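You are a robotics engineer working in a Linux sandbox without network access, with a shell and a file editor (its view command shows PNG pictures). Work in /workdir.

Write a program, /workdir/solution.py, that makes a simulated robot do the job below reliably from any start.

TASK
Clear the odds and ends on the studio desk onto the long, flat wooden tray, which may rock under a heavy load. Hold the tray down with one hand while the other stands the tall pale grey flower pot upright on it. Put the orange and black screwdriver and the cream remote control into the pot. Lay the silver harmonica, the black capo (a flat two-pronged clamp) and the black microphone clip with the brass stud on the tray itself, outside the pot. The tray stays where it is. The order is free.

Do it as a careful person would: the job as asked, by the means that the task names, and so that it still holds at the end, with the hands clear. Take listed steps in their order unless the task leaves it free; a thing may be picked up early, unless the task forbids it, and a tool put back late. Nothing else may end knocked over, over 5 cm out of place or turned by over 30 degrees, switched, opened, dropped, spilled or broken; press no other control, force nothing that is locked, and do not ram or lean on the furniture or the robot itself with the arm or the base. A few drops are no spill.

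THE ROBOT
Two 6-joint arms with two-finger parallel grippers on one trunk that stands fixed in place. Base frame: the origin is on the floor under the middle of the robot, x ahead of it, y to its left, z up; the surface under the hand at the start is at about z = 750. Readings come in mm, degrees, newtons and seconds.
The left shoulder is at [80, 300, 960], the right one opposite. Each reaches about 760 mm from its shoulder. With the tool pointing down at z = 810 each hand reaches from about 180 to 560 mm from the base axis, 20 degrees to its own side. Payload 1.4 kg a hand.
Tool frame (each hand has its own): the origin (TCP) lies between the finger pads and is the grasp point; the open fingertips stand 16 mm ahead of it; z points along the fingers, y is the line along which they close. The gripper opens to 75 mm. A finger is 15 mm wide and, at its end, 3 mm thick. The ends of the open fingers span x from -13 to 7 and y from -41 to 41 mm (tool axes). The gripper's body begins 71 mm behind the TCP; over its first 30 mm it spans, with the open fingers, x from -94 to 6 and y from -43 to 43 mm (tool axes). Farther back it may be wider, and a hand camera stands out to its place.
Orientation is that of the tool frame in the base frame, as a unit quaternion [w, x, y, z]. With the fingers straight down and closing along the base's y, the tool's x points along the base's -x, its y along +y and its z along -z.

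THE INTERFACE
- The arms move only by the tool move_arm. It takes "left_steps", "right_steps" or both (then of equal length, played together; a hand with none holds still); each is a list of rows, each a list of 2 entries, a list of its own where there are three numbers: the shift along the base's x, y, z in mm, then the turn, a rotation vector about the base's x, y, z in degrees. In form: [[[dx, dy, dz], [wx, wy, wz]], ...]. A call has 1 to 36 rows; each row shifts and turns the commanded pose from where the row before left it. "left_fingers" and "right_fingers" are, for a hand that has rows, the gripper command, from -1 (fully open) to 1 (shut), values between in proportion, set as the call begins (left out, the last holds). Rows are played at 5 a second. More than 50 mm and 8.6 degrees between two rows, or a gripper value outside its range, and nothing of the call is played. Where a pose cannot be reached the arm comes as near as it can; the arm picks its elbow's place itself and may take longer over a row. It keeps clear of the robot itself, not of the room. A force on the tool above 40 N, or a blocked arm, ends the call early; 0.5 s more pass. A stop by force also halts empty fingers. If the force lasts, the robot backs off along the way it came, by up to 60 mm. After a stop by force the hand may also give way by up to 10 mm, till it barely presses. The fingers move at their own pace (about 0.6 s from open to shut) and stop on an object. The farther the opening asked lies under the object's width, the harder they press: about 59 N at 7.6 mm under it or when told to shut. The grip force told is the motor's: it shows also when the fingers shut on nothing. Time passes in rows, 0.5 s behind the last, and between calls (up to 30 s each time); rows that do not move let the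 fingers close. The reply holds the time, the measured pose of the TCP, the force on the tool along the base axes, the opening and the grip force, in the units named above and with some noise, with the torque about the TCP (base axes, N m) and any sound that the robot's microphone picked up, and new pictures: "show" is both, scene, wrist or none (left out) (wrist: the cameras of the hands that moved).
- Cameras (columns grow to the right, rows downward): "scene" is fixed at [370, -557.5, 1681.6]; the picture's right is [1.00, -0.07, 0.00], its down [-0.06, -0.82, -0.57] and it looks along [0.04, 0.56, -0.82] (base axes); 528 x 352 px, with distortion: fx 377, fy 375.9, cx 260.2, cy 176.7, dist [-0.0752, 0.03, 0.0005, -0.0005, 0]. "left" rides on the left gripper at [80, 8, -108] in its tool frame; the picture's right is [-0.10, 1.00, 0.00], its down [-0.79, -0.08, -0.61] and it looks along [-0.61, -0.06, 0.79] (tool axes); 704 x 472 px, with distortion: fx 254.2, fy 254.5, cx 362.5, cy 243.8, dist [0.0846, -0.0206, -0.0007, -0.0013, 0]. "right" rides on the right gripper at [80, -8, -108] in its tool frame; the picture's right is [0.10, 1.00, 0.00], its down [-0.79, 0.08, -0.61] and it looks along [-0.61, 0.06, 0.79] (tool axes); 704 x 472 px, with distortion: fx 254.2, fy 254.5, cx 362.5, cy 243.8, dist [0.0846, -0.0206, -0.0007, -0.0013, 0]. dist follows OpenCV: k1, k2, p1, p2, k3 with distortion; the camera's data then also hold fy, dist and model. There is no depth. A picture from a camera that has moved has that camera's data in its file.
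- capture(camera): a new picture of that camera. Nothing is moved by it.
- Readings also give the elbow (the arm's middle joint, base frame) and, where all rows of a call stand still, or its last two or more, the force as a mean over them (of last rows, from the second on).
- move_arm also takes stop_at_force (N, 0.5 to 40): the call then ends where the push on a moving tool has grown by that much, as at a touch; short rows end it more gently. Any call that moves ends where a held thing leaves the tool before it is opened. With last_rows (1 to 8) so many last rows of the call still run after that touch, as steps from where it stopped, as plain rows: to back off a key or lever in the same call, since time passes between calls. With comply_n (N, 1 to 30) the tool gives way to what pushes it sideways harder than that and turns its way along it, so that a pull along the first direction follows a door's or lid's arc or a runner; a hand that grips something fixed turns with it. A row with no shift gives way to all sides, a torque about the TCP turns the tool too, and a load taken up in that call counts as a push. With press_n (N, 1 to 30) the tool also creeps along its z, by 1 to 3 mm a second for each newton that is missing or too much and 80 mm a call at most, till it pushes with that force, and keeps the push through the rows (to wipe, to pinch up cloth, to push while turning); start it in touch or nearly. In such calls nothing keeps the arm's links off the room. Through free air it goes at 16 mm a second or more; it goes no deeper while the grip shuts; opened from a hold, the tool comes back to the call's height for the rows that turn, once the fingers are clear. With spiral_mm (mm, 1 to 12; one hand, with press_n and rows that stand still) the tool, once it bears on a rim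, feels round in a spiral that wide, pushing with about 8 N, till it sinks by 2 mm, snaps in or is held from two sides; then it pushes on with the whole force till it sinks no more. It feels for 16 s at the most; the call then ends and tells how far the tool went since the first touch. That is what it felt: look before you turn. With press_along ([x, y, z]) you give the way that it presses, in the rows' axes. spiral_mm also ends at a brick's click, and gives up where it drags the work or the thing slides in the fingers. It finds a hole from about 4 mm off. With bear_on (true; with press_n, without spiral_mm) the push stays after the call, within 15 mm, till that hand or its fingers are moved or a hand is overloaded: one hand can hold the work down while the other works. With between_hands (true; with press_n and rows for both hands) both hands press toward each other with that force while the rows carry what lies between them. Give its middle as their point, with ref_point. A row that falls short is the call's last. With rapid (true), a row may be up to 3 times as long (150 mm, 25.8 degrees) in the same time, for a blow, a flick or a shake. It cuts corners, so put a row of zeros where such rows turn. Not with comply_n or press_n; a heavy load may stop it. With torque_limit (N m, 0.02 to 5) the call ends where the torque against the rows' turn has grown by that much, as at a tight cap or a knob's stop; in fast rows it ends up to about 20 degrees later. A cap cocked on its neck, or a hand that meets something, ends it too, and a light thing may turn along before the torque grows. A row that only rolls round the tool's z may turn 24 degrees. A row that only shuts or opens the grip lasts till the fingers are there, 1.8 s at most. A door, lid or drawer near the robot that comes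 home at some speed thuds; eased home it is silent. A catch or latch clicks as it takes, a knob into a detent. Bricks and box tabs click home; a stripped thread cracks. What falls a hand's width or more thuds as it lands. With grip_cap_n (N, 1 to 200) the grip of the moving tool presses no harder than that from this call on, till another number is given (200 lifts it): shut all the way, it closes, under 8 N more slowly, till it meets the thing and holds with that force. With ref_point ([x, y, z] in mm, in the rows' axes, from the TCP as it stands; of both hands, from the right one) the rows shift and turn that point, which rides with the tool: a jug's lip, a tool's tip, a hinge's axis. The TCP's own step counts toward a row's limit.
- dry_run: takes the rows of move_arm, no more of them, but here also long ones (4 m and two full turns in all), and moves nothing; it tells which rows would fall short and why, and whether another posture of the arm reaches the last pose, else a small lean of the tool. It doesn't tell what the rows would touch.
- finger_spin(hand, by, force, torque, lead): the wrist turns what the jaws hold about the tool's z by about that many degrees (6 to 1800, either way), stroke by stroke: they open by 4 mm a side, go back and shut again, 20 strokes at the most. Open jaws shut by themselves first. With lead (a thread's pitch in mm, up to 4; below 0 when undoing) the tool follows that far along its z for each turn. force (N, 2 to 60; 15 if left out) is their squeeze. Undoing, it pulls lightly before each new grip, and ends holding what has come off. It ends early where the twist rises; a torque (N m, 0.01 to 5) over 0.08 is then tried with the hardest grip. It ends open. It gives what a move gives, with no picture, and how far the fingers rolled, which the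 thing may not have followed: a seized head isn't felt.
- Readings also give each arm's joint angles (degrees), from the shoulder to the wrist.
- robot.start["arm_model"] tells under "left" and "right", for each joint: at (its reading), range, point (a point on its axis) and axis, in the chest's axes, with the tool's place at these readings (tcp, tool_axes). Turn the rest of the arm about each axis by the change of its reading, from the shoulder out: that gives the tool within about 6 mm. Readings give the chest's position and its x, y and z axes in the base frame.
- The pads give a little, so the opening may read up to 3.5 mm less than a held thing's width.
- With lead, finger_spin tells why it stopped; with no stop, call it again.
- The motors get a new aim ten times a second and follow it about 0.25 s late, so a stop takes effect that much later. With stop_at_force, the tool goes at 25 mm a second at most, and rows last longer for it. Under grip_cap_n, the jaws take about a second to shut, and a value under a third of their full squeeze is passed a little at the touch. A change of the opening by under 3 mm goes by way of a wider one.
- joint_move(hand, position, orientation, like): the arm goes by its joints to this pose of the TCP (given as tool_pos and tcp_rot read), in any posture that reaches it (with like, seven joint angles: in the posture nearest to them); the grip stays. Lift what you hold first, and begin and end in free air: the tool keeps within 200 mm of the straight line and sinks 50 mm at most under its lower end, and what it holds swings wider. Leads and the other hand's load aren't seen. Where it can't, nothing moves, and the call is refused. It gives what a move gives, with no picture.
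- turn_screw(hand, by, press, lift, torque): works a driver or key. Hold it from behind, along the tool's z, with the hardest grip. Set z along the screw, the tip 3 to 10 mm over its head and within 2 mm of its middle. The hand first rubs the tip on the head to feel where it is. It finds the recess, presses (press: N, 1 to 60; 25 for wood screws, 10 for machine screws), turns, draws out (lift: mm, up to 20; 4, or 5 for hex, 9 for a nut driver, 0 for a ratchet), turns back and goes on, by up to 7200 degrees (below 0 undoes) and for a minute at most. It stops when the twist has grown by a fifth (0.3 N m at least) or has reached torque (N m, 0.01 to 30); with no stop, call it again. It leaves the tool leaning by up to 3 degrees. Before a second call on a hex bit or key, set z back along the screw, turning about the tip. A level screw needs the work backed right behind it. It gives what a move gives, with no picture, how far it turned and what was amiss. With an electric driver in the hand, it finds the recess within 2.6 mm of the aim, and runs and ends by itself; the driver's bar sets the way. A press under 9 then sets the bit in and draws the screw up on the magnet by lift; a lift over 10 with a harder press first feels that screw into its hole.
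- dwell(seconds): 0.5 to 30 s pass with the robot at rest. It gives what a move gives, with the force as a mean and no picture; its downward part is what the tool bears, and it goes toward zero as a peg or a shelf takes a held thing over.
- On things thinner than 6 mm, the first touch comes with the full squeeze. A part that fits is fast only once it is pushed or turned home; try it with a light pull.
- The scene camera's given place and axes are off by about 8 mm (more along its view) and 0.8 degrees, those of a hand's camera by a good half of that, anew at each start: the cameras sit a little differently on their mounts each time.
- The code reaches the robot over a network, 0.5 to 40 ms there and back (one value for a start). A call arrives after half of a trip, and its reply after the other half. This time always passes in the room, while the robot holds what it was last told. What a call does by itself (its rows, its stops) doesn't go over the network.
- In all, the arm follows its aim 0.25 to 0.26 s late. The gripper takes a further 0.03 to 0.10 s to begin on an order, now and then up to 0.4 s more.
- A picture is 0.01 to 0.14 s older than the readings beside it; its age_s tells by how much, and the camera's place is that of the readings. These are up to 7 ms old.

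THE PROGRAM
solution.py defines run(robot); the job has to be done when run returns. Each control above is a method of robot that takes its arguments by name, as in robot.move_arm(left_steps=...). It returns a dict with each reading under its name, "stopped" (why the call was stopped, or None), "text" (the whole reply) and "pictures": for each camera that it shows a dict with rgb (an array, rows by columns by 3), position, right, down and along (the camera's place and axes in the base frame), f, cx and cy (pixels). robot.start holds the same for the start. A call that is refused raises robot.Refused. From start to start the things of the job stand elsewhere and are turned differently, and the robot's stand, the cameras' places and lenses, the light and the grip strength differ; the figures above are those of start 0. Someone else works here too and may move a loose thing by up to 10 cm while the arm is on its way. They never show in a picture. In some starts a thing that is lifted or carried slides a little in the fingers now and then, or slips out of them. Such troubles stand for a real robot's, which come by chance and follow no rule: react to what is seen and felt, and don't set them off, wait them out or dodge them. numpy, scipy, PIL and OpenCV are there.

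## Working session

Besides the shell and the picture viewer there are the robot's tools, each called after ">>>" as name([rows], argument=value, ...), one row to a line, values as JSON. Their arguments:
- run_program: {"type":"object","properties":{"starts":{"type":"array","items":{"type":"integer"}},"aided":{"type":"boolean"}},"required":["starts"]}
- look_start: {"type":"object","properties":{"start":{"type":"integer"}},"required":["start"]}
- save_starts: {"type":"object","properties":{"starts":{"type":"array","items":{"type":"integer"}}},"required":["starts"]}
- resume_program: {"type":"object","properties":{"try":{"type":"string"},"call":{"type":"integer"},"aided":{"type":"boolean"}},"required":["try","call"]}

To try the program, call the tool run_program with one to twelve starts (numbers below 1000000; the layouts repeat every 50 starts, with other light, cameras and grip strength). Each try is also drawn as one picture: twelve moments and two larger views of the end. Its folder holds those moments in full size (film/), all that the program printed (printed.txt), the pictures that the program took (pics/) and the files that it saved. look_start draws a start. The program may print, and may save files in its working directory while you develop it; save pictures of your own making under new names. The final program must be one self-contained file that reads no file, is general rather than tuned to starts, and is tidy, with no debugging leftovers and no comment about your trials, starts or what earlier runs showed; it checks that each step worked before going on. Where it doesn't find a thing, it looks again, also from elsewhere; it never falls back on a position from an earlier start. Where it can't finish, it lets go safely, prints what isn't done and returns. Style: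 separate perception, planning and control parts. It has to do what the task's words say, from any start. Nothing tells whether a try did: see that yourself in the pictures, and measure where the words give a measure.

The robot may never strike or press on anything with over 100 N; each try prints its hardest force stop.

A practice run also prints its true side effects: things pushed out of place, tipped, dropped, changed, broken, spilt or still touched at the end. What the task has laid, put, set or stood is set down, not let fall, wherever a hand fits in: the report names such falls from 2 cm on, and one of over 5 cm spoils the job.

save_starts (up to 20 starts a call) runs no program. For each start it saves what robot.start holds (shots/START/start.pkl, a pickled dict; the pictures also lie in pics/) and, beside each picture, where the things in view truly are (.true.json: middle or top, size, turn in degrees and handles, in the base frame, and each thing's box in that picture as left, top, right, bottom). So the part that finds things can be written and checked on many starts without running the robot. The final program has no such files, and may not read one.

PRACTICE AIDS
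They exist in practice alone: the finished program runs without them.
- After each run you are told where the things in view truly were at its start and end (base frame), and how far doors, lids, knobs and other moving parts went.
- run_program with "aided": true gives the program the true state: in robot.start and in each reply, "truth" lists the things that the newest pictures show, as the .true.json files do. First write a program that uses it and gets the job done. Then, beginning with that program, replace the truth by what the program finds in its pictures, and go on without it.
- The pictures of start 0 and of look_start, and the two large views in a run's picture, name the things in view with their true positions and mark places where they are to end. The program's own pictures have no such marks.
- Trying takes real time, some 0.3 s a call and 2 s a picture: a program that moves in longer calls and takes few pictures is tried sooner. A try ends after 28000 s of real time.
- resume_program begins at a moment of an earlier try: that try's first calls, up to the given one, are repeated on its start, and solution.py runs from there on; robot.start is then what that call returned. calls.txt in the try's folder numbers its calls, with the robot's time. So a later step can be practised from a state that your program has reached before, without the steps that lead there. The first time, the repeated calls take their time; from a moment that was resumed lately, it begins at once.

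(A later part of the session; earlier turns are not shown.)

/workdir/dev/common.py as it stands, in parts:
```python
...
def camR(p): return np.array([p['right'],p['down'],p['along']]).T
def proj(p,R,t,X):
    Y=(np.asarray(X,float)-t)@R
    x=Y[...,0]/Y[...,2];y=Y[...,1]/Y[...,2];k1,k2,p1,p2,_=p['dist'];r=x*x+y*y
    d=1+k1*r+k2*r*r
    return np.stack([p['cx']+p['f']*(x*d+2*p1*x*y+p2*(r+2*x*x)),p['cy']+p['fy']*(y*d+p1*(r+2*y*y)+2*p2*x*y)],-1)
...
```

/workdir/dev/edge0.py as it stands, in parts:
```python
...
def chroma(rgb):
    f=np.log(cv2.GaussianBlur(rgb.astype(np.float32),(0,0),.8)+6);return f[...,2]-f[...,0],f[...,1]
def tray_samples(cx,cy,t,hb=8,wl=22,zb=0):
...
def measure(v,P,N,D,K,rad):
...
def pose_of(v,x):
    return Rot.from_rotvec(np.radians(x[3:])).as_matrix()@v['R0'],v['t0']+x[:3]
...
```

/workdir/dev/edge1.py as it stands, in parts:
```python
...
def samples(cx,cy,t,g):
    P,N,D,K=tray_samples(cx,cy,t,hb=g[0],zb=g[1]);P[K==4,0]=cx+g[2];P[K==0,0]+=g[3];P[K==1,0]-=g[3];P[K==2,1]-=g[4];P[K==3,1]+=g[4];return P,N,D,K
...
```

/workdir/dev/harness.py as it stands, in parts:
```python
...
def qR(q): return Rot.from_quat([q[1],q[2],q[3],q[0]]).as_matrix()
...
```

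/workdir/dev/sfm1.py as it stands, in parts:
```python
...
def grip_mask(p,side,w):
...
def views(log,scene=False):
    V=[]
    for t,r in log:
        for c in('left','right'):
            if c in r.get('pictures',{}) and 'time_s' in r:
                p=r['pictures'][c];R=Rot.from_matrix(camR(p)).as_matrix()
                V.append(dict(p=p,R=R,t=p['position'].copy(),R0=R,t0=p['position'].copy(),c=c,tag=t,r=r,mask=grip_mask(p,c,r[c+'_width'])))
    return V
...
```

View /workdir/pics/v.png

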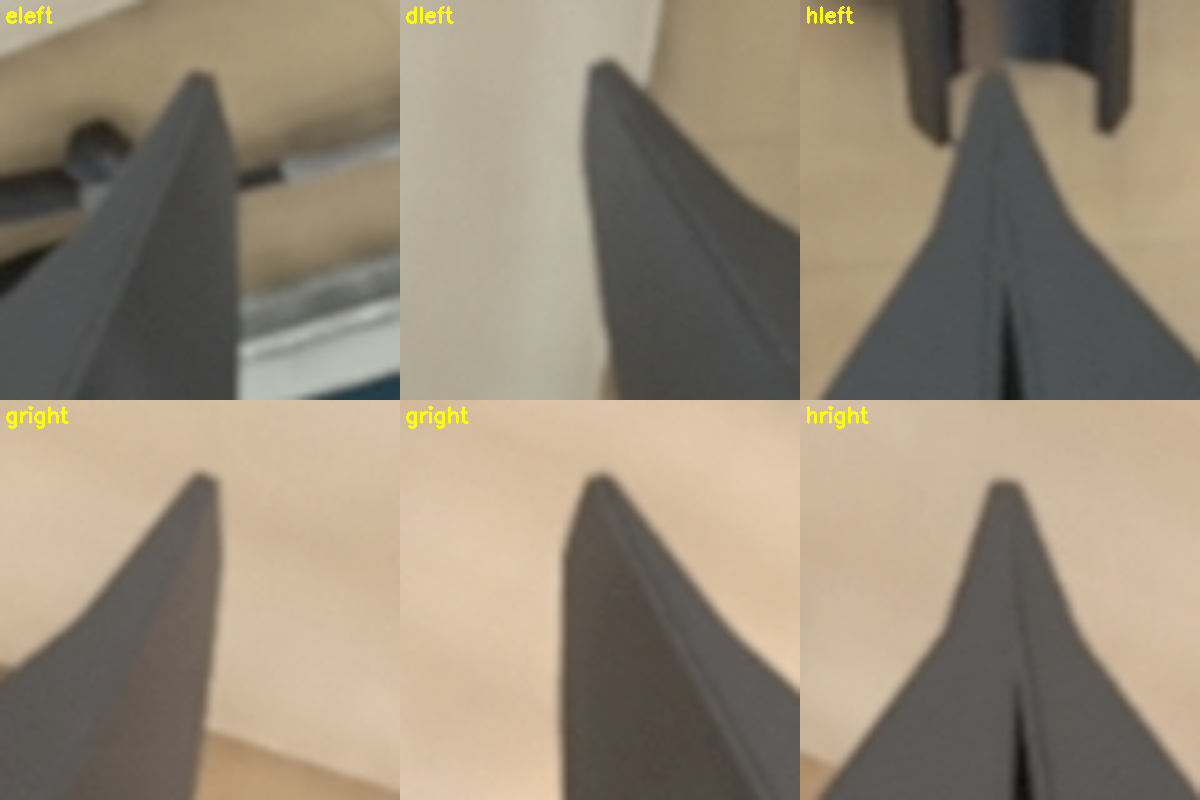

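View /workdir/pics/v2.png

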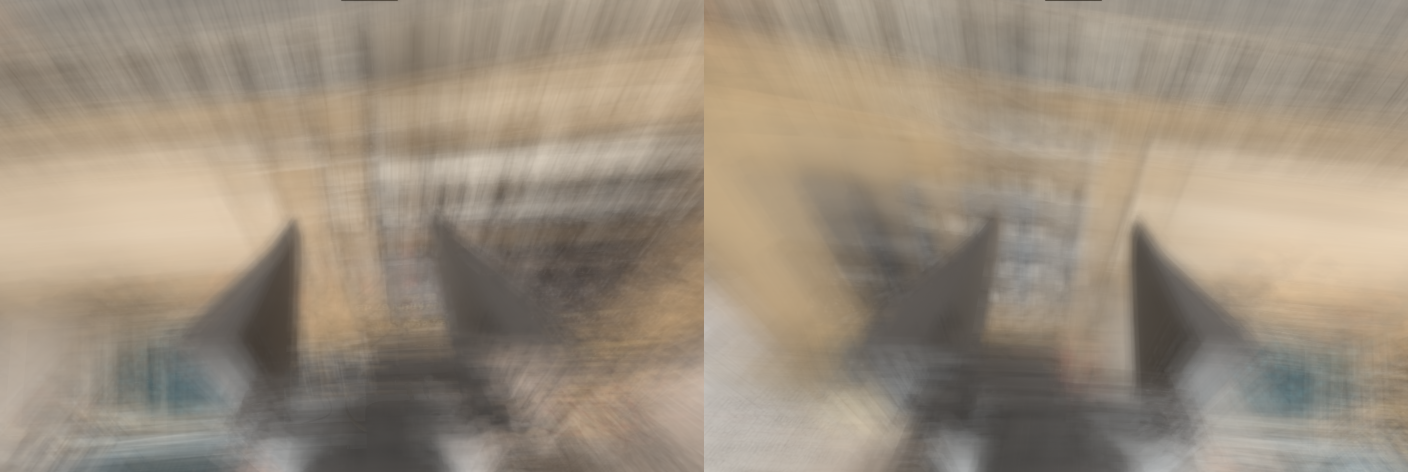

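```bash
cd /workdir/dev; cat > tips.py <<'E'
from edge0 import *
def apex(rgb,guess):
    g=rgb[...,0].astype(float);x,y=np.round(guess).astype(int);c=g[y-22:y+26,x-30:x+31]
    hi=np.median(c[:6]);lo=np.percentile(c,5)
    if c[:6].min()<.75*hi or lo>.6*hi: return None
    cov=np.clip((.9*hi-c)/(.9*hi-1.15*lo),0,1);n,lb=cv2.connectedComponents((cov>.5).astype(np.uint8))
    if n!=2: return None
    cov=cov*cv2.dilate((lb==1).astype(np.uint8),np.ones((5,5),np.uint8));w=cov.sum(1);k=np.argmax(w>2.5)
    if k<2 or k>42: return None
    row=k-(w[k]-2.5)/(w[k]-w[k-1]);cx=(cov[k:k+2]*np.arange(61)).sum()/cov[k:k+2].sum()
    return np.array([x-30+cx,y-22+row])
if __name__=='__main__':
  for c in('left','right'):
    for sg in(-1,1):
        o=[]
        for s in range(50):
            r=L(s);p=r['pictures'][c];R=qR(r[c+'_tcp_rot']);tp=np.array(r[c+'_tool_pos'])
            g=proj(p,camR(p),p['position'],tp+R@np.array([5,sg*38.5,16]));a=apex(p['rgb'],g)
            if a is not None: o.append(a-g)
        o=np.array(o);print(c,sg,len(o),o.mean(0) if len(o) else '',o.std(0) if len(o) else '')
  for t,r in pickle.load(open('/workdir/runs/004_start5/log.pkl','rb')):
    for c in('left','right'):
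      if c in r.get('pictures',{}) and 'time_s' in r:
        p=r['pictures'][c];R=qR(r[c+'_tcp_rot']);tp=np.array(r[c+'_tool_pos']);w=r[c+'_width']
        print(t,c,w,[apex(p['rgb'],proj(p,camR(p),p['position'],tp+R@np.array([5,sg*(w/2+1),16]))) for sg in(-1,1)])
E
python3 tips.py
```

```text
left -1 10 [-1.1 -1.4] [3.9 5.3]
left 1 0  
right -1 0  
right 1 12 [ 2.4 -1.2] [4.9 5.1]
start left 75.0 [None, None]
start right 75.1 [None, None]
a left 75.0 [None, None]
a right 75.1 [None, None]
b left 75.0 [None, None]
b right 75.1 [None, array([440.7, 218.7])]
c left 75.0 [None, array([443.9, 200.7])]
c right 75.1 [None, array([440.8, 218.7])]
d left 75.0 [None, None]
d right 75.1 [None, None]
e left 75.0 [None, None]
e right 75.1 [None, None]
f left 75.0 [array([301.3, 214.5]), None]
f right 75.1 [None, array([440.7, 218.6])]
g left 75.0 [None, None]
g right 75.1 [array([297.9, 206.4]), array([440.8, 218.5])]
h left 0.0 [None, None]
h right 0.0 [array([370.5, 212.6]), array([370.5, 212.6])]
i left 37.8 [None, None]
i right 38.0 [None, None]
```

```bash
cd /workdir/dev; cat > edge2.py <<'E'
from edge1 import *
from scipy.linalg import block_diag
def mount(v,apx):
    p=v['p'];r=v['r'];c=v['c'];R=qR(r[c+'_tcp_rot']);tp=np.array(r[c+'_tool_pos'])
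    f=lambda d:np.concatenate([proj(p,camR(p),p['position']+R@d,tp+R@np.array([5,sg*38.5,16]))-a for sg,a in zip((-1,1),apx)])
    o=least_squares(f,np.zeros(3));print('mount',o.x,o.fun);return o.x
def info(V,g,cx,cy):
    for v in V:
        v['u'],v['g']=chroma(v['p']['rgb']);x=v.get('x',np.zeros(6))
        for rad in(14,9,5,3):
            P,N,D,K=samples(cx,cy,v['t'],g);ok,q,n=measure(v,P,N,D,K,rad)
            def res(x,g=g):
                R,t=pose_of(v,x);return ((proj(v['p'],R,t,samples(cx,cy,v['t'],g)[0][ok])-q[ok])*n[ok]).sum(1)
            o=least_squares(lambda x:np.r_[res(x),x[:3]/30,x[3:]/10],x,loss='cauchy',f_scale=rad/6);x=o.x;v['R'],v['t']=pose_of(v,x)
        e=res(x);J=np.array([res(x+.01*d)-e for d in np.eye(6)]+[res(x,g+.01*d)-e for d in np.eye(5)]).T*100
        w=1/(1+(e/.5)**2)/.3**2/4
        v['H']=J.T@(w[:,None]*J);v['b']=J.T@(w*(J@np.r_[x,g]-e));v['x']=x;v['cnt']=np.bincount(K[ok],minlength=5)
if __name__=='__main__':
    out={}
    for side,apx in(('left',[(301.3,214.5),(444.2,201.0)]),('right',[(297.9,206.4),(440.8,218.6)])):
        V=[]
        for path in('004','006'):
            log=pickle.load(open(f'../runs/{path}_start5/log.pkl','rb'));V+=[v for v in views(log) if v['c']==side]
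        m=mount(V[0],apx);info(V,np.array([8,0,-103.,0,0]),450,-10);kin=Kin(log[0][1],side)
        for v in V:
            c=side;r=v['r'];q=np.array(r[c+'_joint angles'])[kin.idx];p0,R0,Pj,A=kin.fk(q,True)
            v.update(q=q,Pj=Pj,A=A,p0=p0,Rt=R0,m=m);[v.pop(k) for k in('u','g','mask')]
            sd=np.sqrt(np.diag(np.linalg.inv(v['H'][:6,:6]+1e-4*np.eye(6))))
            t=v['t0']+R0@m;dt=v['t']+v['R']@v['R0'].T@(p0-t)-p0
            print(v['tag'],v['cnt'],q.round(),'rot',v['x'][3:],'tcp',dt,'sd',sd)
        out[side]=V
    pickle.dump(out,open('/tmp/info.pkl','wb'))
E
python3 edge2.py
```

```text
mount [-5.7 -6.2  3.3] [-0.1 -0.7  0.1  0.7]
start [30 29  0  5 38] [-0. 27. 93. 60. 90. -0.] rot [ 1.7 -1.   1.5] tcp [-9.3  0.9 -4.7] sd [1.9 1.  2.  0.2 0.5 0.1]
a [36 43  0  4 58] [-0. 26. 80. 80. 90.  0.] rot [ 1.5 -3.4  1.3] tcp [-18.    0.  -16.1] sd [3.5 1.5 3.4 0.2 0.8 0.1]
b [ 11  61   8   7 106] [23. 32. 69. 84. 90.  3.] rot [ 2.  -0.8  1.1] tcp [-7.6 12.5 -2.9] sd [3.6 1.7 3.4 0.3 0.7 0. ]
c [13 30  0  2 31] [ 32.  30.  86.  65.  90. -37.] rot [3.9 7.2 1.5] tcp [16.6 -5.2 18.5] sd [2.  2.9 1.  0.6 0.4 0.1]
d [18 18  0  1 22] [ 32.  46.  67.  67.  90. -58.] rot [3.6 7.2 1.3] tcp [14.7 12.9  3.1] sd [1.5 1.2 0.5 0.3 0.4 0.1]
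e [61  5 11  7  0] [25. 43. 74. 44. 91.  4.] rot [2.6 2.6 1.5] tcp [-4.8  8.3 -1. ] sd [1.3 0.7 1.  0.1 0.4 0.1]
f [12  0  0 16 28] [ 2. 46. 66. 67. 90. 61.] rot [1.2 1.4 1. ] tcp [-7.3 -0.8 10.8] sd [8.3 1.7 1.9 0.4 1.9 0.2]
g [28  0  0 16  0] [ 6. 55. 57. 67. 90.  6.] rot [3.  1.  2.1] tcp [-5.1  3.1  4.9] sd [93.8 40.6 94.1  8.  24.   5.3]
h [32  0  0 16  0] [ 6. 55. 57. 67. 90.  6.] rot [3.  1.  2.1] tcp [-5.3  3.   4.8] sd [93.9 40.3 94.2  8.  24.1  5.3]
i [37 30  0  8 40] [ 1. 28. 92. 62. 90.  0.] rot [ 1.7 -0.1  1.3] tcp [-8.5  0.8 -2.2] sd [1.9 0.8 1.9 0.2 0.5 0.1]
start [30 29  0  5 38] [-0. 27. 93. 60. 90. -0.] rot [ 1.7 -1.   1.5] tcp [-9.3  0.9 -4.7] sd [1.9 1.  2.  0.2 0.5 0.1]
r [35 19  0 11 20] [ 14.  32. 101.  34.  83.  36.] rot [2.6 7.3 1.7] tcp [0.6 4.7 8.8] sd [1.2 0.5 1.  0.1 0.4 0.1]
r [40 30  0 14  6] [ 24.  36.  80.  61. 106.  22.] rot [2.8 5.1 1.2] tcp [ 6.   5.5 11.3] sd [1.9 0.9 1.4 0.1 0.5 0.1]
r [ 3 52  0 16 89] [ 11.  21. 106.  49.  76. -28.] rot [ 6.7 -1.9  2.8] tcp [ -7.4  -3.6 -13. ] sd [1.3 1.4 2.5 0.4 0.5 0.1]
r [30 11  0 13 34] [ 10.  22. 108.  39.  96.  34.] rot [ 1.7 -0.3  1.2] tcp [-6.7  3.6 -5.8] sd [1.1 0.6 1.9 0.1 0.5 0.1]
r [ 0 49  1  2 61] [ 17.  13. 115.  38.  96. -14.] rot [ 4.1 -0.8  2.7] tcp [  5.   -5.5 -34.7] sd [10.4  1.4  8.8  0.3  3.9  0.3]
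r [35 52  0 16 50] [ 22.  16. 111.  34.  92.  -6.] rot [ 2.3 -7.1  2.3] tcp [ -7.8   9.  -31.8] sd [0.4 0.4 1.1 0.1 0.2 0.1]
r [25 14  0  5 35] [ 16.  27. 110.  34. 106.  27.] rot [ 1.9 -4.3  1. ] tcp [ -0.6   7.1 -16.9] sd [0.2 0.5 0.7 0.2 0.2 0.1]
r [12 35  9 16 18] [ 23.  32.  96.  35. 102. -13.] rot [2.5 6.6 1.4] tcp [3.  7.4 6.8] sd [0.5 0.3 0.4 0.1 0.1 0. ]
r [50  2  0 16  0] [ 29.  22. 103.  36. 108.  35.] rot [2.3 0.5 1.1] tcp [-7.7 11.1 -2.8] sd [18.9 27.8 30.4  3.1  7.3  3.6]
r [ 5 61 13 16 75] [ 20.  42.  70.  64.  92. -17.] rot [2.9 5.9 1.4] tcp [6.5 7.9 7.5] sd [0.8 0.3 0.5 0.1 0.2 0. ]
r [45 32  0  4 55] [ 10.  19. 108.  46.  90.   7.] rot [ 1.8 -7.3  1.4] tcp [ -4.1   1.1 -35.5] sd [0.5 0.6 1.8 0.1 0.4 0.1]
r [13 60 10  3 86] [ 15.  21. 110.  34.  72. -26.] rot [2.5 0.4 2.2] tcp [-7.2 -5.1 -7.9] sd [0.7 0.5 1.2 0.1 0.3 0. ]
r [45 60 16 10 32] [ 19.  28. 103.  30.  80.   8.] rot [2.6 2.6 2.1] tcp [-4.9 10.6 -1.3] sd [0.4 0.3 0.7 0.1 0.2 0. ]
r [45 59 11 16 80] [14. 34. 89. 46. 76. -9.] rot [2.6 7.  1.5] tcp [3.1 7.4 7. ] sd [0.5 0.2 0.4 0.1 0.1 0. ]
r [40  0  0 10  0] [ 19.  25. 109.  22. 102.  21.] rot [1.9 0.3 2. ] tcp [-9.4  7.8 -2.7] sd [98.8 30.  93.6  4.2 22.8  4.9]
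mount [-4.9 -3.9  5.1] [ 0.  -0.1 -0.   0.2]
start [31 29  5  0 52] [-0. 27. 93. 60. 90. -0.] rot [ 1.7 -7.6  0.7] tcp [-12.1   3.3 -16.2] sd [1.6 1.  2.  0.2 0.5 0.1]
a [35 42 13  0 48] [ 0. 26. 80. 80. 90. -0.] rot [  1.7 -12.9   0.5] tcp [-27.9   5.4 -41.9] sd [2.3 1.4 3.3 0.3 0.7 0.1]
b [15 61 11  6 89] [23. 31. 66. 87. 90.  3.] rot [ 0.6  1.8 -0. ] tcp [ 3.8  4.1 11.3] sd [5.  2.6 3.8 0.4 0.9 0. ]
c [ 7 60 12  3 73] [ 10.  23.  95.  62.  90. -10.] rot [ 0.2 -9.5  0.3] tcp [-14.7   6.2 -29. ] sd [1.1 1.5 2.8 0.4 0.5 0.1]
d [ 0  0  2  0 19] [ -1.  22. 112.  46.  90. -71.] rot [ 0.1 -0.9  0.2] tcp [-1.5 -2.8  5.5] sd [34.4 98.9 98.1 20.3  9.5  1.8]
e [ 5  0 16  0 16] [-14.  24. 109.  48.  90.  55.] rot [4.1 6.5 2.8] tcp [12.  -7.3 22.7] sd [4.3 5.2 3.9 1.4 1.1 0.2]
f [20 16  4  0 43] [ -8.  27. 103.  49.  90.  -7.] rot [  1.8 -11.8   0.5] tcp [  2.3  19.1 -35.7] sd [1.  1.3 1.6 0.3 0.5 0.1]
g [ 8 60 15  8 48] [28. 46. 72. 62. 90.  8.] rot [0.4 4.2 0.5] tcp [ 3.9 -0.4 10.1] sd [1.1 0.6 0.8 0.1 0.3 0. ]
h [18 60 15 14 44] [28. 46. 72. 61. 90.  8.] rot [0.5 4.  0.5] tcp [ 3.3 -0.8  9.7] sd [1.  0.5 0.7 0.1 0.3 0. ]
i [40 30  7  0 46] [ 0. 28. 92. 61. 90.  1.] rot [ 1.8 -6.   0.9] tcp [-10.7   1.7 -11.4] sd [1.4 0.8 1.8 0.1 0.4 0. ]
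start [31 29  5  0 52] [-0. 27. 93. 60. 90. -0.] rot [ 1.7 -7.6  0.7] tcp [-12.1   3.3 -16.2] sd [1.6 1.  2.  0.2 0.5 0.1]
```

```bash
cd /workdir/dev; cat > edge3.py <<'E'
from edge2 import *
import edge2
# g: hb, zb(near), desk x, desk bottom, zb(end), half width+, half length+
def samples(cx,cy,t,g):
    P,N,D,K=tray_samples(cx,cy,t,hb=g[0],zb=g[4])
    if t[0]<cx-75: P[K==1,2]=750+g[1]
    P[K==4,0]=cx+g[2]
    if t[0]<cx-103: P[K==4,2]=750-g[3]
    P[K==0,0]+=g[5];P[K==1,0]-=g[5];P[K==2,1]-=g[6];P[K==3,1]+=g[6];return P,N,D,K
G0=np.array([8,3,-103,25,3,0,0.]);GS=np.array([3,6,5,15,5,1,1.])
def feat(v,model):
    q,Pj,A,p0,Rt=v['q'],v['Pj'],v['A'],v['p0'],v['Rt'];t=v['t0']+Rt@v['m'];d=np.pi/180
    J=np.vstack([np.cross(A,t-Pj).T*d,A.T])
    rot=np.vstack([np.cross(np.eye(3),t-p0).T*d,np.eye(3)]);tr=np.vstack([np.eye(3),np.zeros((3,3))])
    B=[np.vstack([np.zeros((3,3)),Rt])*.5]
    if 'joint' in model: B.append(J*3)
    if 'tool' in model: B+= [rot@Rt*2.5,tr@Rt*4]
    if 'base' in model: B+= [rot*2.5,tr*4]
    if 'sag' in model:
        com=np.array([(Pj[1]+Pj[2])/2,(Pj[2]+Pj[3])/2,Pj[3],Pj[4],p0+Rt@[-40,0,-90]]);m=np.array([1.2,.9,.4,.4,.7])
        tau=np.array([sum(np.cross(com[k]-Pj[j],[0,0,-m[k]*9.81e-3])@A[j] for k in range(max(j-1,0),5)) for j in range(6)])
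        B.append(J*tau*np.array([0,.3,.3,2,2,2]))
    return np.hstack(B),J,rot,tr,np.r_[Rt@v['m'],0,0,0]
def solve(V,model,res):
    F=[feat(v,model) for v in V];k=F[0][0].shape[1];n=len(V);N=7+2*k+6*n;H=np.eye(N);b=np.zeros(N);c=0;Ms=[]
    for i,(v,(B,J,rot,tr,m)) in enumerate(zip(V,F)):
        M=np.zeros((13,N));o=7+k*(v['c']=='right');M[:6,o:o+k]=B;M[6:,:7]=np.diag(GS)
        M[:6,7+2*k+6*i:13+2*k+6*i]=J*res[1] if res[0]=='j' else np.hstack([tr*res[1],rot*res[2]])
        z=np.r_[m,G0];H+=M.T@v['H']@M;b+=M.T@(v['b']-v['H']@z);Ms.append((M,z))
    x=np.linalg.solve(H,b);return x,Ms,.5*b@x-.5*np.linalg.slogdet(H)[1],k
def relin(V,g,rads):
    for v in V:
        v['u'],_=chroma(v['p']['rgb']);v['mask']=grip_mask(v['p'],v['c'],v['r'][v['c']+'_width']);x=v['x'];v['R'],v['t']=pose_of(v,x)
        P,N,D,K=samples(450,-10,v['t'],g);ok,q,n=measure(v,P,N,D,K,rads)
        if abs(v['t'][0]-347)<15: ok&=K!=4
        if abs(v['t'][0]-375)<15: ok&=K!=1
        def res(x,g=g):
            R,t=pose_of(v,x);return ((proj(v['p'],R,t,samples(450,-10,v['t'],g)[0][ok])-q[ok])*n[ok]).sum(1)
        e=res(x);J=np.array([res(x+.01*d)-e for d in np.eye(6)]+[res(x,g+.01*d)-e for d in np.eye(7)]).T*100
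        w=1/(1+(e/(rads/5))**2)/max(.3,rads/10)**2/4
        v['H']=J.T@(w[:,None]*J);v['b']=J.T@(w*(J@np.r_[x,g]-e));v['e']=np.median(abs(e)) if len(e) else 0
if __name__=='__main__':
    D=pickle.load(open('/tmp/info.pkl','rb'));V=D['left']+D['right'];g=G0.copy()
    for v in V: v['x']=np.zeros(6)
    for rad in(16,12,8,6,4,3,3):
        relin(V,g,rad);x,Ms,ll,k=solve(V,'joint tool base sag',('c',1.5,.4));g=G0+GS*x[:7]
        for v,(M,z) in zip(V,Ms): v['x']=(M@x+z)[:6]
        print(g,np.mean([v['e'] for v in V]).round(2))
    for v in V:
        t=v['t0']+v['Rt']@v['m'];R,tt=pose_of(v,v['x']);dt=tt+R@v['R0'].T@(v['p0']-t)-v['p0']
        print(v['c'][0],v['tag'],v['q'].round(),'rot',v['x'][3:],'tcp',dt,'%.2f'%v['e'])
    ref=None
    for model in('joint','tool','base','joint sag','joint tool','joint base','tool base','joint tool base sag'):
        o=[solve(V,model,r)[2] for r in(('j',.05),('j',.1),('j',.2),('j',.4),('j',.8),('c',.5,.1),('c',1,.25),('c',2,.5))];ref=ref or max(o);print(model,np.array(o)-ref)
    for m in('joint','joint sag'):
        x,Ms,ll,k=solve(V,m,('j',.2));print(G0+GS*x[:7],x[7:7+k]*3,x[7+k:7+2*k]*3)
E
python3 edge3.py
```

```text
[   7.     1.7 -100.7   31.     5.3   -0.     0.1] 4.97
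[   7.3    3.  -101.    29.7    6.8    0.2    0.2] 0.65
[   8.3    3.8 -101.3   28.6    8.1    0.4   -0. ] 0.33
[   9.1    4.4 -101.5   27.5    8.9    0.4   -0.1] 0.28
[  10.     5.1 -101.7   26.5   10.2    0.4   -0.1] 0.25
[  10.7    5.8 -101.9   25.8   11.     0.4   -0.1] 0.19
[  11.     6.1 -102.    25.3   11.     0.5   -0. ] 0.19
l start [-0. 27. 93. 60. 90. -0.] rot [1.8 2.9 1.5] tcp [-3.1  1.7 10.6] 0.19
l a [-0. 26. 80. 80. 90.  0.] rot [1.8 2.5 1.3] tcp [-2.2  2.1 10.6] 0.19
l b [23. 32. 69. 84. 90.  3.] rot [3.3 1.8 1.4] tcp [-0.4  7.  11.4] 0.44
l c [ 32.  30.  86.  65.  90. -37.] rot [3.2 1.7 1.5] tcp [ 1.9  9.8 10.1] 0.09
l d [ 32.  46.  67.  67.  90. -58.] rot [3.2 2.1 1.4] tcp [ 3.5 10.2  7.9] 0.22
l e [25. 43. 74. 44. 91.  4.] rot [2.9 2.7 1.7] tcp [-4.9  7.2  3.2] 0.07
l f [ 2. 46. 66. 67. 90. 61.] rot [1.3 3.1 1.1] tcp [-1.6 -0.1  7.9] 0.18
l g [ 6. 55. 57. 67. 90.  6.] rot [2.2 3.  1.6] tcp [-2.2  3.2  9.6] 0.06
l h [ 6. 55. 57. 67. 90.  6.] rot [2.2 3.  1.6] tcp [-2.4  3.2  9.5] 0.06
l i [ 1. 28. 92. 62. 90.  0.] rot [1.8 3.  1.2] tcp [-3.2  0.6 10.4] 0.14
l start [-0. 27. 93. 60. 90. -0.] rot [1.8 2.9 1.5] tcp [-3.1  1.7 10.6] 0.19
l r [ 14.  32. 101.  34.  83.  36.] rot [2.6 3.1 1.8] tcp [-3.9  7.1  5. ] 0.08
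l r [ 24.  36.  80.  61. 106.  22.] rot [2.8 2.  1.3] tcp [-1.1  6.6  9.8] 0.08
l r [ 11.  21. 106.  49.  76. -28.] rot [2.5 2.5 1.6] tcp [-5.   6.6  6.5] 0.44
l r [ 10.  22. 108.  39.  96.  34.] rot [2.  3.4 1.4] tcp [-3.9  2.4  8.1] 0.25
l r [ 17.  13. 115.  38.  96. -14.] rot [2.6 2.9 2. ] tcp [-6.5  6.4 10.5] 0.42
l r [ 22.  16. 111.  34.  92.  -6.] rot [2.7 2.8 2.2] tcp [-5.   9.7  5.5] 0.27
l r [ 16.  27. 110.  34. 106.  27.] rot [2.1 3.4 1. ] tcp [-4.7  4.3  9.9] 0.19
l r [ 23.  32.  96.  35. 102. -13.] rot [2.6 2.4 1.8] tcp [-5.2  6.9  7.5] 0.18
l r [ 29.  22. 103.  36. 108.  35.] rot [3.  2.4 2. ] tcp [-4.3  7.   4.6] 0.10
l r [ 20.  42.  70.  64.  92. -17.] rot [2.7 2.8 1.5] tcp [-1.2  7.7  9.6] 0.15
l r [ 10.  19. 108.  46.  90.   7.] rot [2.3 3.5 1.5] tcp [-4.6  4.7 11.1] 0.23
l r [ 15.  21. 110.  34.  72. -26.] rot [2.6 3.5 2. ] tcp [-4.2 10.6  4. ] 0.11
l r [ 19.  28. 103.  30.  80.   8.] rot [2.7 2.9 2.1] tcp [-4.5 10.3  2.8] 0.11
l r [14. 34. 89. 46. 76. -9.] rot [2.7 3.1 1.6] tcp [-5.1  6.2  6.7] 0.20
l r [ 19.  25. 109.  22. 102.  21.] rot [2.3 3.  2.4] tcp [-6.1  6.2  4.6] 0.12
r start [-0. 27. 93. 60. 90. -0.] rot [ 1.7 -1.   0.6] tcp [-4.4 -0.6  8.9] 0.23
r a [ 0. 26. 80. 80. 90. -0.] rot [ 1.8 -1.9  0.4] tcp [-6.1 -0.1  6.7] 0.24
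r b [23. 31. 66. 87. 90.  3.] rot [ 1.8 -0.9  0.4] tcp [-5.3 -1.8  5.1] 0.30
r c [ 10.  23.  95.  62.  90. -10.] rot [ 1.8 -0.8  0.6] tcp [-5.5 -0.7  7. ] 0.38
r d [ -1.  22. 112.  46.  90. -71.] rot [ 1.7 -1.8  0.6] tcp [-1.8  0.9  6.6] 0.01
r e [-14.  24. 109.  48.  90.  55.] rot [ 2.2 -1.4  0.8] tcp [-4.6  3.3  9.2] 0.17
r f [ -8.  27. 103.  49.  90.  -7.] rot [ 1.8 -0.9  0.3] tcp [-4.1 -0.4  8.8] 0.24
r g [28. 46. 72. 62. 90.  8.] rot [1.2 0.3 0.6] tcp [-2.  -3.5  7.4] 0.06
r h [28. 46. 72. 61. 90.  8.] rot [1.1 0.4 0.6] tcp [-2.2 -3.6  7.4] 0.08
r i [ 0. 28. 92. 61. 90.  1.] rot [ 1.7 -0.9  0.7] tcp [-3.8 -0.2  8.2] 0.13
r start [-0. 27. 93. 60. 90. -0.] rot [ 1.7 -1.   0.6] tcp [-4.4 -0.6  8.9] 0.23
joint [-1096.   -288.9   -49.3   -18.9   -68.6  -792.3  -113.5     0. ]
tool [-2673.3  -888.7  -287.3  -118.8  -104.8 -1421.8  -293.4   -62.3]
base [-1174.4  -281.4   -35.6   -12.4   -64.5  -767.    -94.      7.8]
joint sag [-455.8  -83.4    9.7   -6.2  -67.4 -184.1   33.3   33.2]
joint tool [-584.2 -132.4   -7.1   -9.   -68.8 -376.2  -18.7   17.9]
joint base [-238.8   -9.5   35.1    4.6  -63.4 -104.3   43.3   30.8]
tool base [-823.3 -183.7   -8.    -6.4  -66.1 -444.8  -19.8   22.7]
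joint tool base sag [ -5.3  64.4  55.2   5.9 -67.7  42.9  80.1  35.7]
[   9.4    5.4 -102.3   26.2   11.3    1.1    1.7] [-3.6  1.7  0.6 -0.3  0.5 -2.6  4.7  1.3  1.2] [ 2.7 -0.  -0.6 -0.9 -2.9  2.6 -0.9 -2.  -1.4]
[  10.7    6.8 -102.4   25.4   12.9    1.1    1.6] [-2.9  1.4  1.4 -0.3  0.4 -1.   4.4  1.4  1.3  0.   0.3 -4.5  4.9  1.  -0.2] [ 1.6  1.1  0.4 -0.8 -6.   1.9 -0.8 -1.8 -1.5  0.   3.5  0.7  3.9  0.3 -0. ]
```

```bash
cd /workdir; ls; ls dev runs; cat dev/harness.py; cat dev/ik.py; cat dev/common.py
```

```text
dev
pics
runs
shots
solution.py
start0
dev:
common.py
e1.py
e2.py
edge0.py
edge1.py
edge2.py
edge3.py
fr.py
harness.py
ik.py
kin.py
lst.py
m2.py
mont.py
sfm0.py
sfm1.py
show.py
tips.py

runs:
004_start5
005_start9
006_start5
import numpy as np, pickle
from scipy.spatial.transform import Rotation as Rot
np.set_printoptions(precision=1,suppress=True,linewidth=170)
def qR(q): return Rot.from_quat([q[1],q[2],q[3],q[0]]).as_matrix()
def rv(v): return Rot.from_rotvec(np.radians(v)).as_matrix()
def vr(R): return np.degrees(Rot.from_matrix(R).as_rotvec())
DOWN=np.diag([-1.,1,-1])
def ori(yaw=0,pitch=0,side=0,az=None):
    return rv([0,0,yaw])@rv([0,-pitch,0])@rv([side,0,0])@DOWN
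class H:
    def __init__(s,robot):
        s.r=robot;s.log=[('start',robot.start)];s.last=robot.start
        s.cmd={h:[np.array(robot.start[h+'_tool_pos'],float),qR(robot.start[h+'_tcp_rot'])] for h in('left','right')}
    def pose(s,h): return np.array(s.last[h+'_tool_pos']),qR(s.last[h+'_tcp_rot'])
    def go(s,tag='',step=30,still=1,**kw):
        tg={h:kw.pop(h) for h in('left','right') if h in kw}
        n=1
        for h,(p,R) in tg.items():
            n=max(n,int(np.ceil(np.linalg.norm(p-s.cmd[h][0])/step)),int(np.ceil(np.linalg.norm(vr(R@s.cmd[h][1].T))/7)))
        for h,(p,R) in tg.items():
            kw[h+'_steps']=[[((p-s.cmd[h][0])/n).tolist(),(vr(R@s.cmd[h][1].T)/n).tolist()]]*n+[[[0,0,0],[0,0,0]]]*still
            s.cmd[h]=[np.array(p,float),R]
        r=s.r.move_arm(**kw);s.last=r;s.log.append((tag,r))
        for h in tg:
            p,R=s.pose(h);print(tag,h,'t',r['time_s'],'err',p-s.cmd[h][0],vr(R@s.cmd[h][1].T),'F',r[h+'_ft_force'],'q',r[h+'_joint angles'],'w',r[h+'_width'],r['stopped'])
        return r
    def cap(s,c,tag=''):
        r=s.r.capture(camera=c);s.log.append((tag,r));return r
    def save(s): pickle.dump(s.log,open('log.pkl','wb'))
def tool(yaw=0,lean=0,side=0): return rv([0,0,yaw])@rv([side,0,0])@rv([0,-lean,0])@DOWN
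A=lambda *a:np.array(a,float)
def touch(h,hand,depth,f=6,d=(0,0,-1),step=3,tag='touch'):
    n=int(depth/step);r=h.r.move_arm(**{hand+'_steps':[[(np.array(d,float)*step).tolist(),[0,0,0]]]*n},stop_at_force=f)
    h.last=r;h.log.append((tag,r));print(tag,hand,r['time_s'],r[hand+'_tool_pos'],r[hand+'_ft_force'],r['stopped'])
    h.cmd[hand][0]=h.pose(hand)[0] if r['stopped'] else h.cmd[hand][0]+np.array(d,float)*step*n
    return r
import numpy as np
from harness import rv,vr,DOWN
np.set_printoptions(precision=1,suppress=True,linewidth=170)
LIM=np.array([[-148,173],[-88,118],[2,175],[-88,88],[2,178],[-118,118]],float)
def ik(side,p,R):
    s=1 if side=='left' else -1
    W=p-R@np.array([44,0,166.2]);dx,dy=W[...,0]-60,W[...,1]-300*s
    a1=np.arctan2(dy,dx);c,sn=np.cos(a1)[...,None],np.sin(a1)[...,None]
    r0=c*R[...,0,:]+sn*R[...,1,:];r1=-sn*R[...,0,:]+c*R[...,1,:];r2=R[...,2,:]
    th=np.arctan2(r0[...,2],r2[...,2])%(2*np.pi);a5=-np.arcsin(np.clip(r1[...,2],-1,1));a6=np.arctan2(r1[...,0],r1[...,1])
    r=np.hypot(dx,dy)-20-74*np.sin(th);z=W[...,2]-960-74*np.cos(th);d=np.hypot(r,z)
    L1,L2,b=264.,np.hypot(60,245),np.arctan2(60,245)
    e=np.arccos(np.clip((d*d-L1*L1-L2*L2)/(2*L1*L2),-1,1))
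    q2=np.arctan2(r,z)-np.arctan2(L2*np.sin(e),L1+L2*np.cos(e));q3=e+b;q4=th-q2-q3
    q=np.degrees(np.stack([-s*a1,q2,q3,q4,np.pi/2-s*a5,-s*a6],-1))
    return q,d
def tool(yaw,lean,side):
    return rv([0,0,yaw])@rv([side,0,0])@rv([0,-lean,0])@DOWN
def ok(side,p,R,dmax=505):
    q,d=ik(side,np.array(p,float),R);return (d<dmax)&np.all((q>LIM[:,0]+3)&(q<LIM[:,1]-3),-1)
if __name__=='__main__':
    print(ik('left',np.array([450,100,863.]),tool(-90,0,0)))
    print(ik('right',np.array([380,-350,837.]),tool(-70,0,0)))
    for name,pts,z in(('capo',[(524,-48),(574,-48),(574,2),(624,-98),(624,-48),(624,2)],766),('screw',[(530,156),(580,106),(630,106),(630,156),(630,206),(619,76),(587,59)],772),('clip',[(500,252),(597,252),(640,212),(676,223)],775)):
      for pt in pts:
        for side in('left','right'):
            out=[]
            for yaw in range(-135,136,45):
                best=None
                for sd in sorted(range(-50,51,2),key=abs):
                    l=[ln for ln in range(-32,33,2) if ok(side,[*pt,z],tool(yaw,ln,sd))]
                    if l: best=(sd,min(l,key=abs));break
                out.append(f'{yaw}:{best}' if best else '')
            print(name,pt,side,' '.join(out))
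import pickle,json,cv2,numpy as np
from scipy.spatial.transform import Rotation as Rot
from scipy.optimize import least_squares
np.set_printoptions(precision=1,suppress=True,linewidth=170)
def L(s): return pickle.load(open(f'/workdir/shots/{s}/start.pkl','rb'))
def T(s,c): return {t['name']:t for t in json.load(open(f'/workdir/shots/{s}/pics/000_{c}.true.json'))['things']}
def camR(p): return np.array([p['right'],p['down'],p['along']]).T
def proj(p,R,t,X):
    Y=(np.asarray(X,float)-t)@R
    x=Y[...,0]/Y[...,2];y=Y[...,1]/Y[...,2];k1,k2,p1,p2,_=p['dist'];r=x*x+y*y
    d=1+k1*r+k2*r*r
    return np.stack([p['cx']+p['f']*(x*d+2*p1*x*y+p2*(r+2*x*x)),p['cy']+p['fy']*(y*d+p1*(r+2*y*y)+2*p2*x*y)],-1)
def corners(t):
    s=np.array(t['size'])/2;R=Rot.from_euler('z',t['yaw'],degrees=True).as_matrix()
    return np.array([[a,b,c] for a in(-1,1) for b in(-1,1) for c in(-1,1)])*s@R.T+t['centre']
def qR(q): return Rot.from_quat([q[1],q[2],q[3],q[0]]).as_matrix()
```

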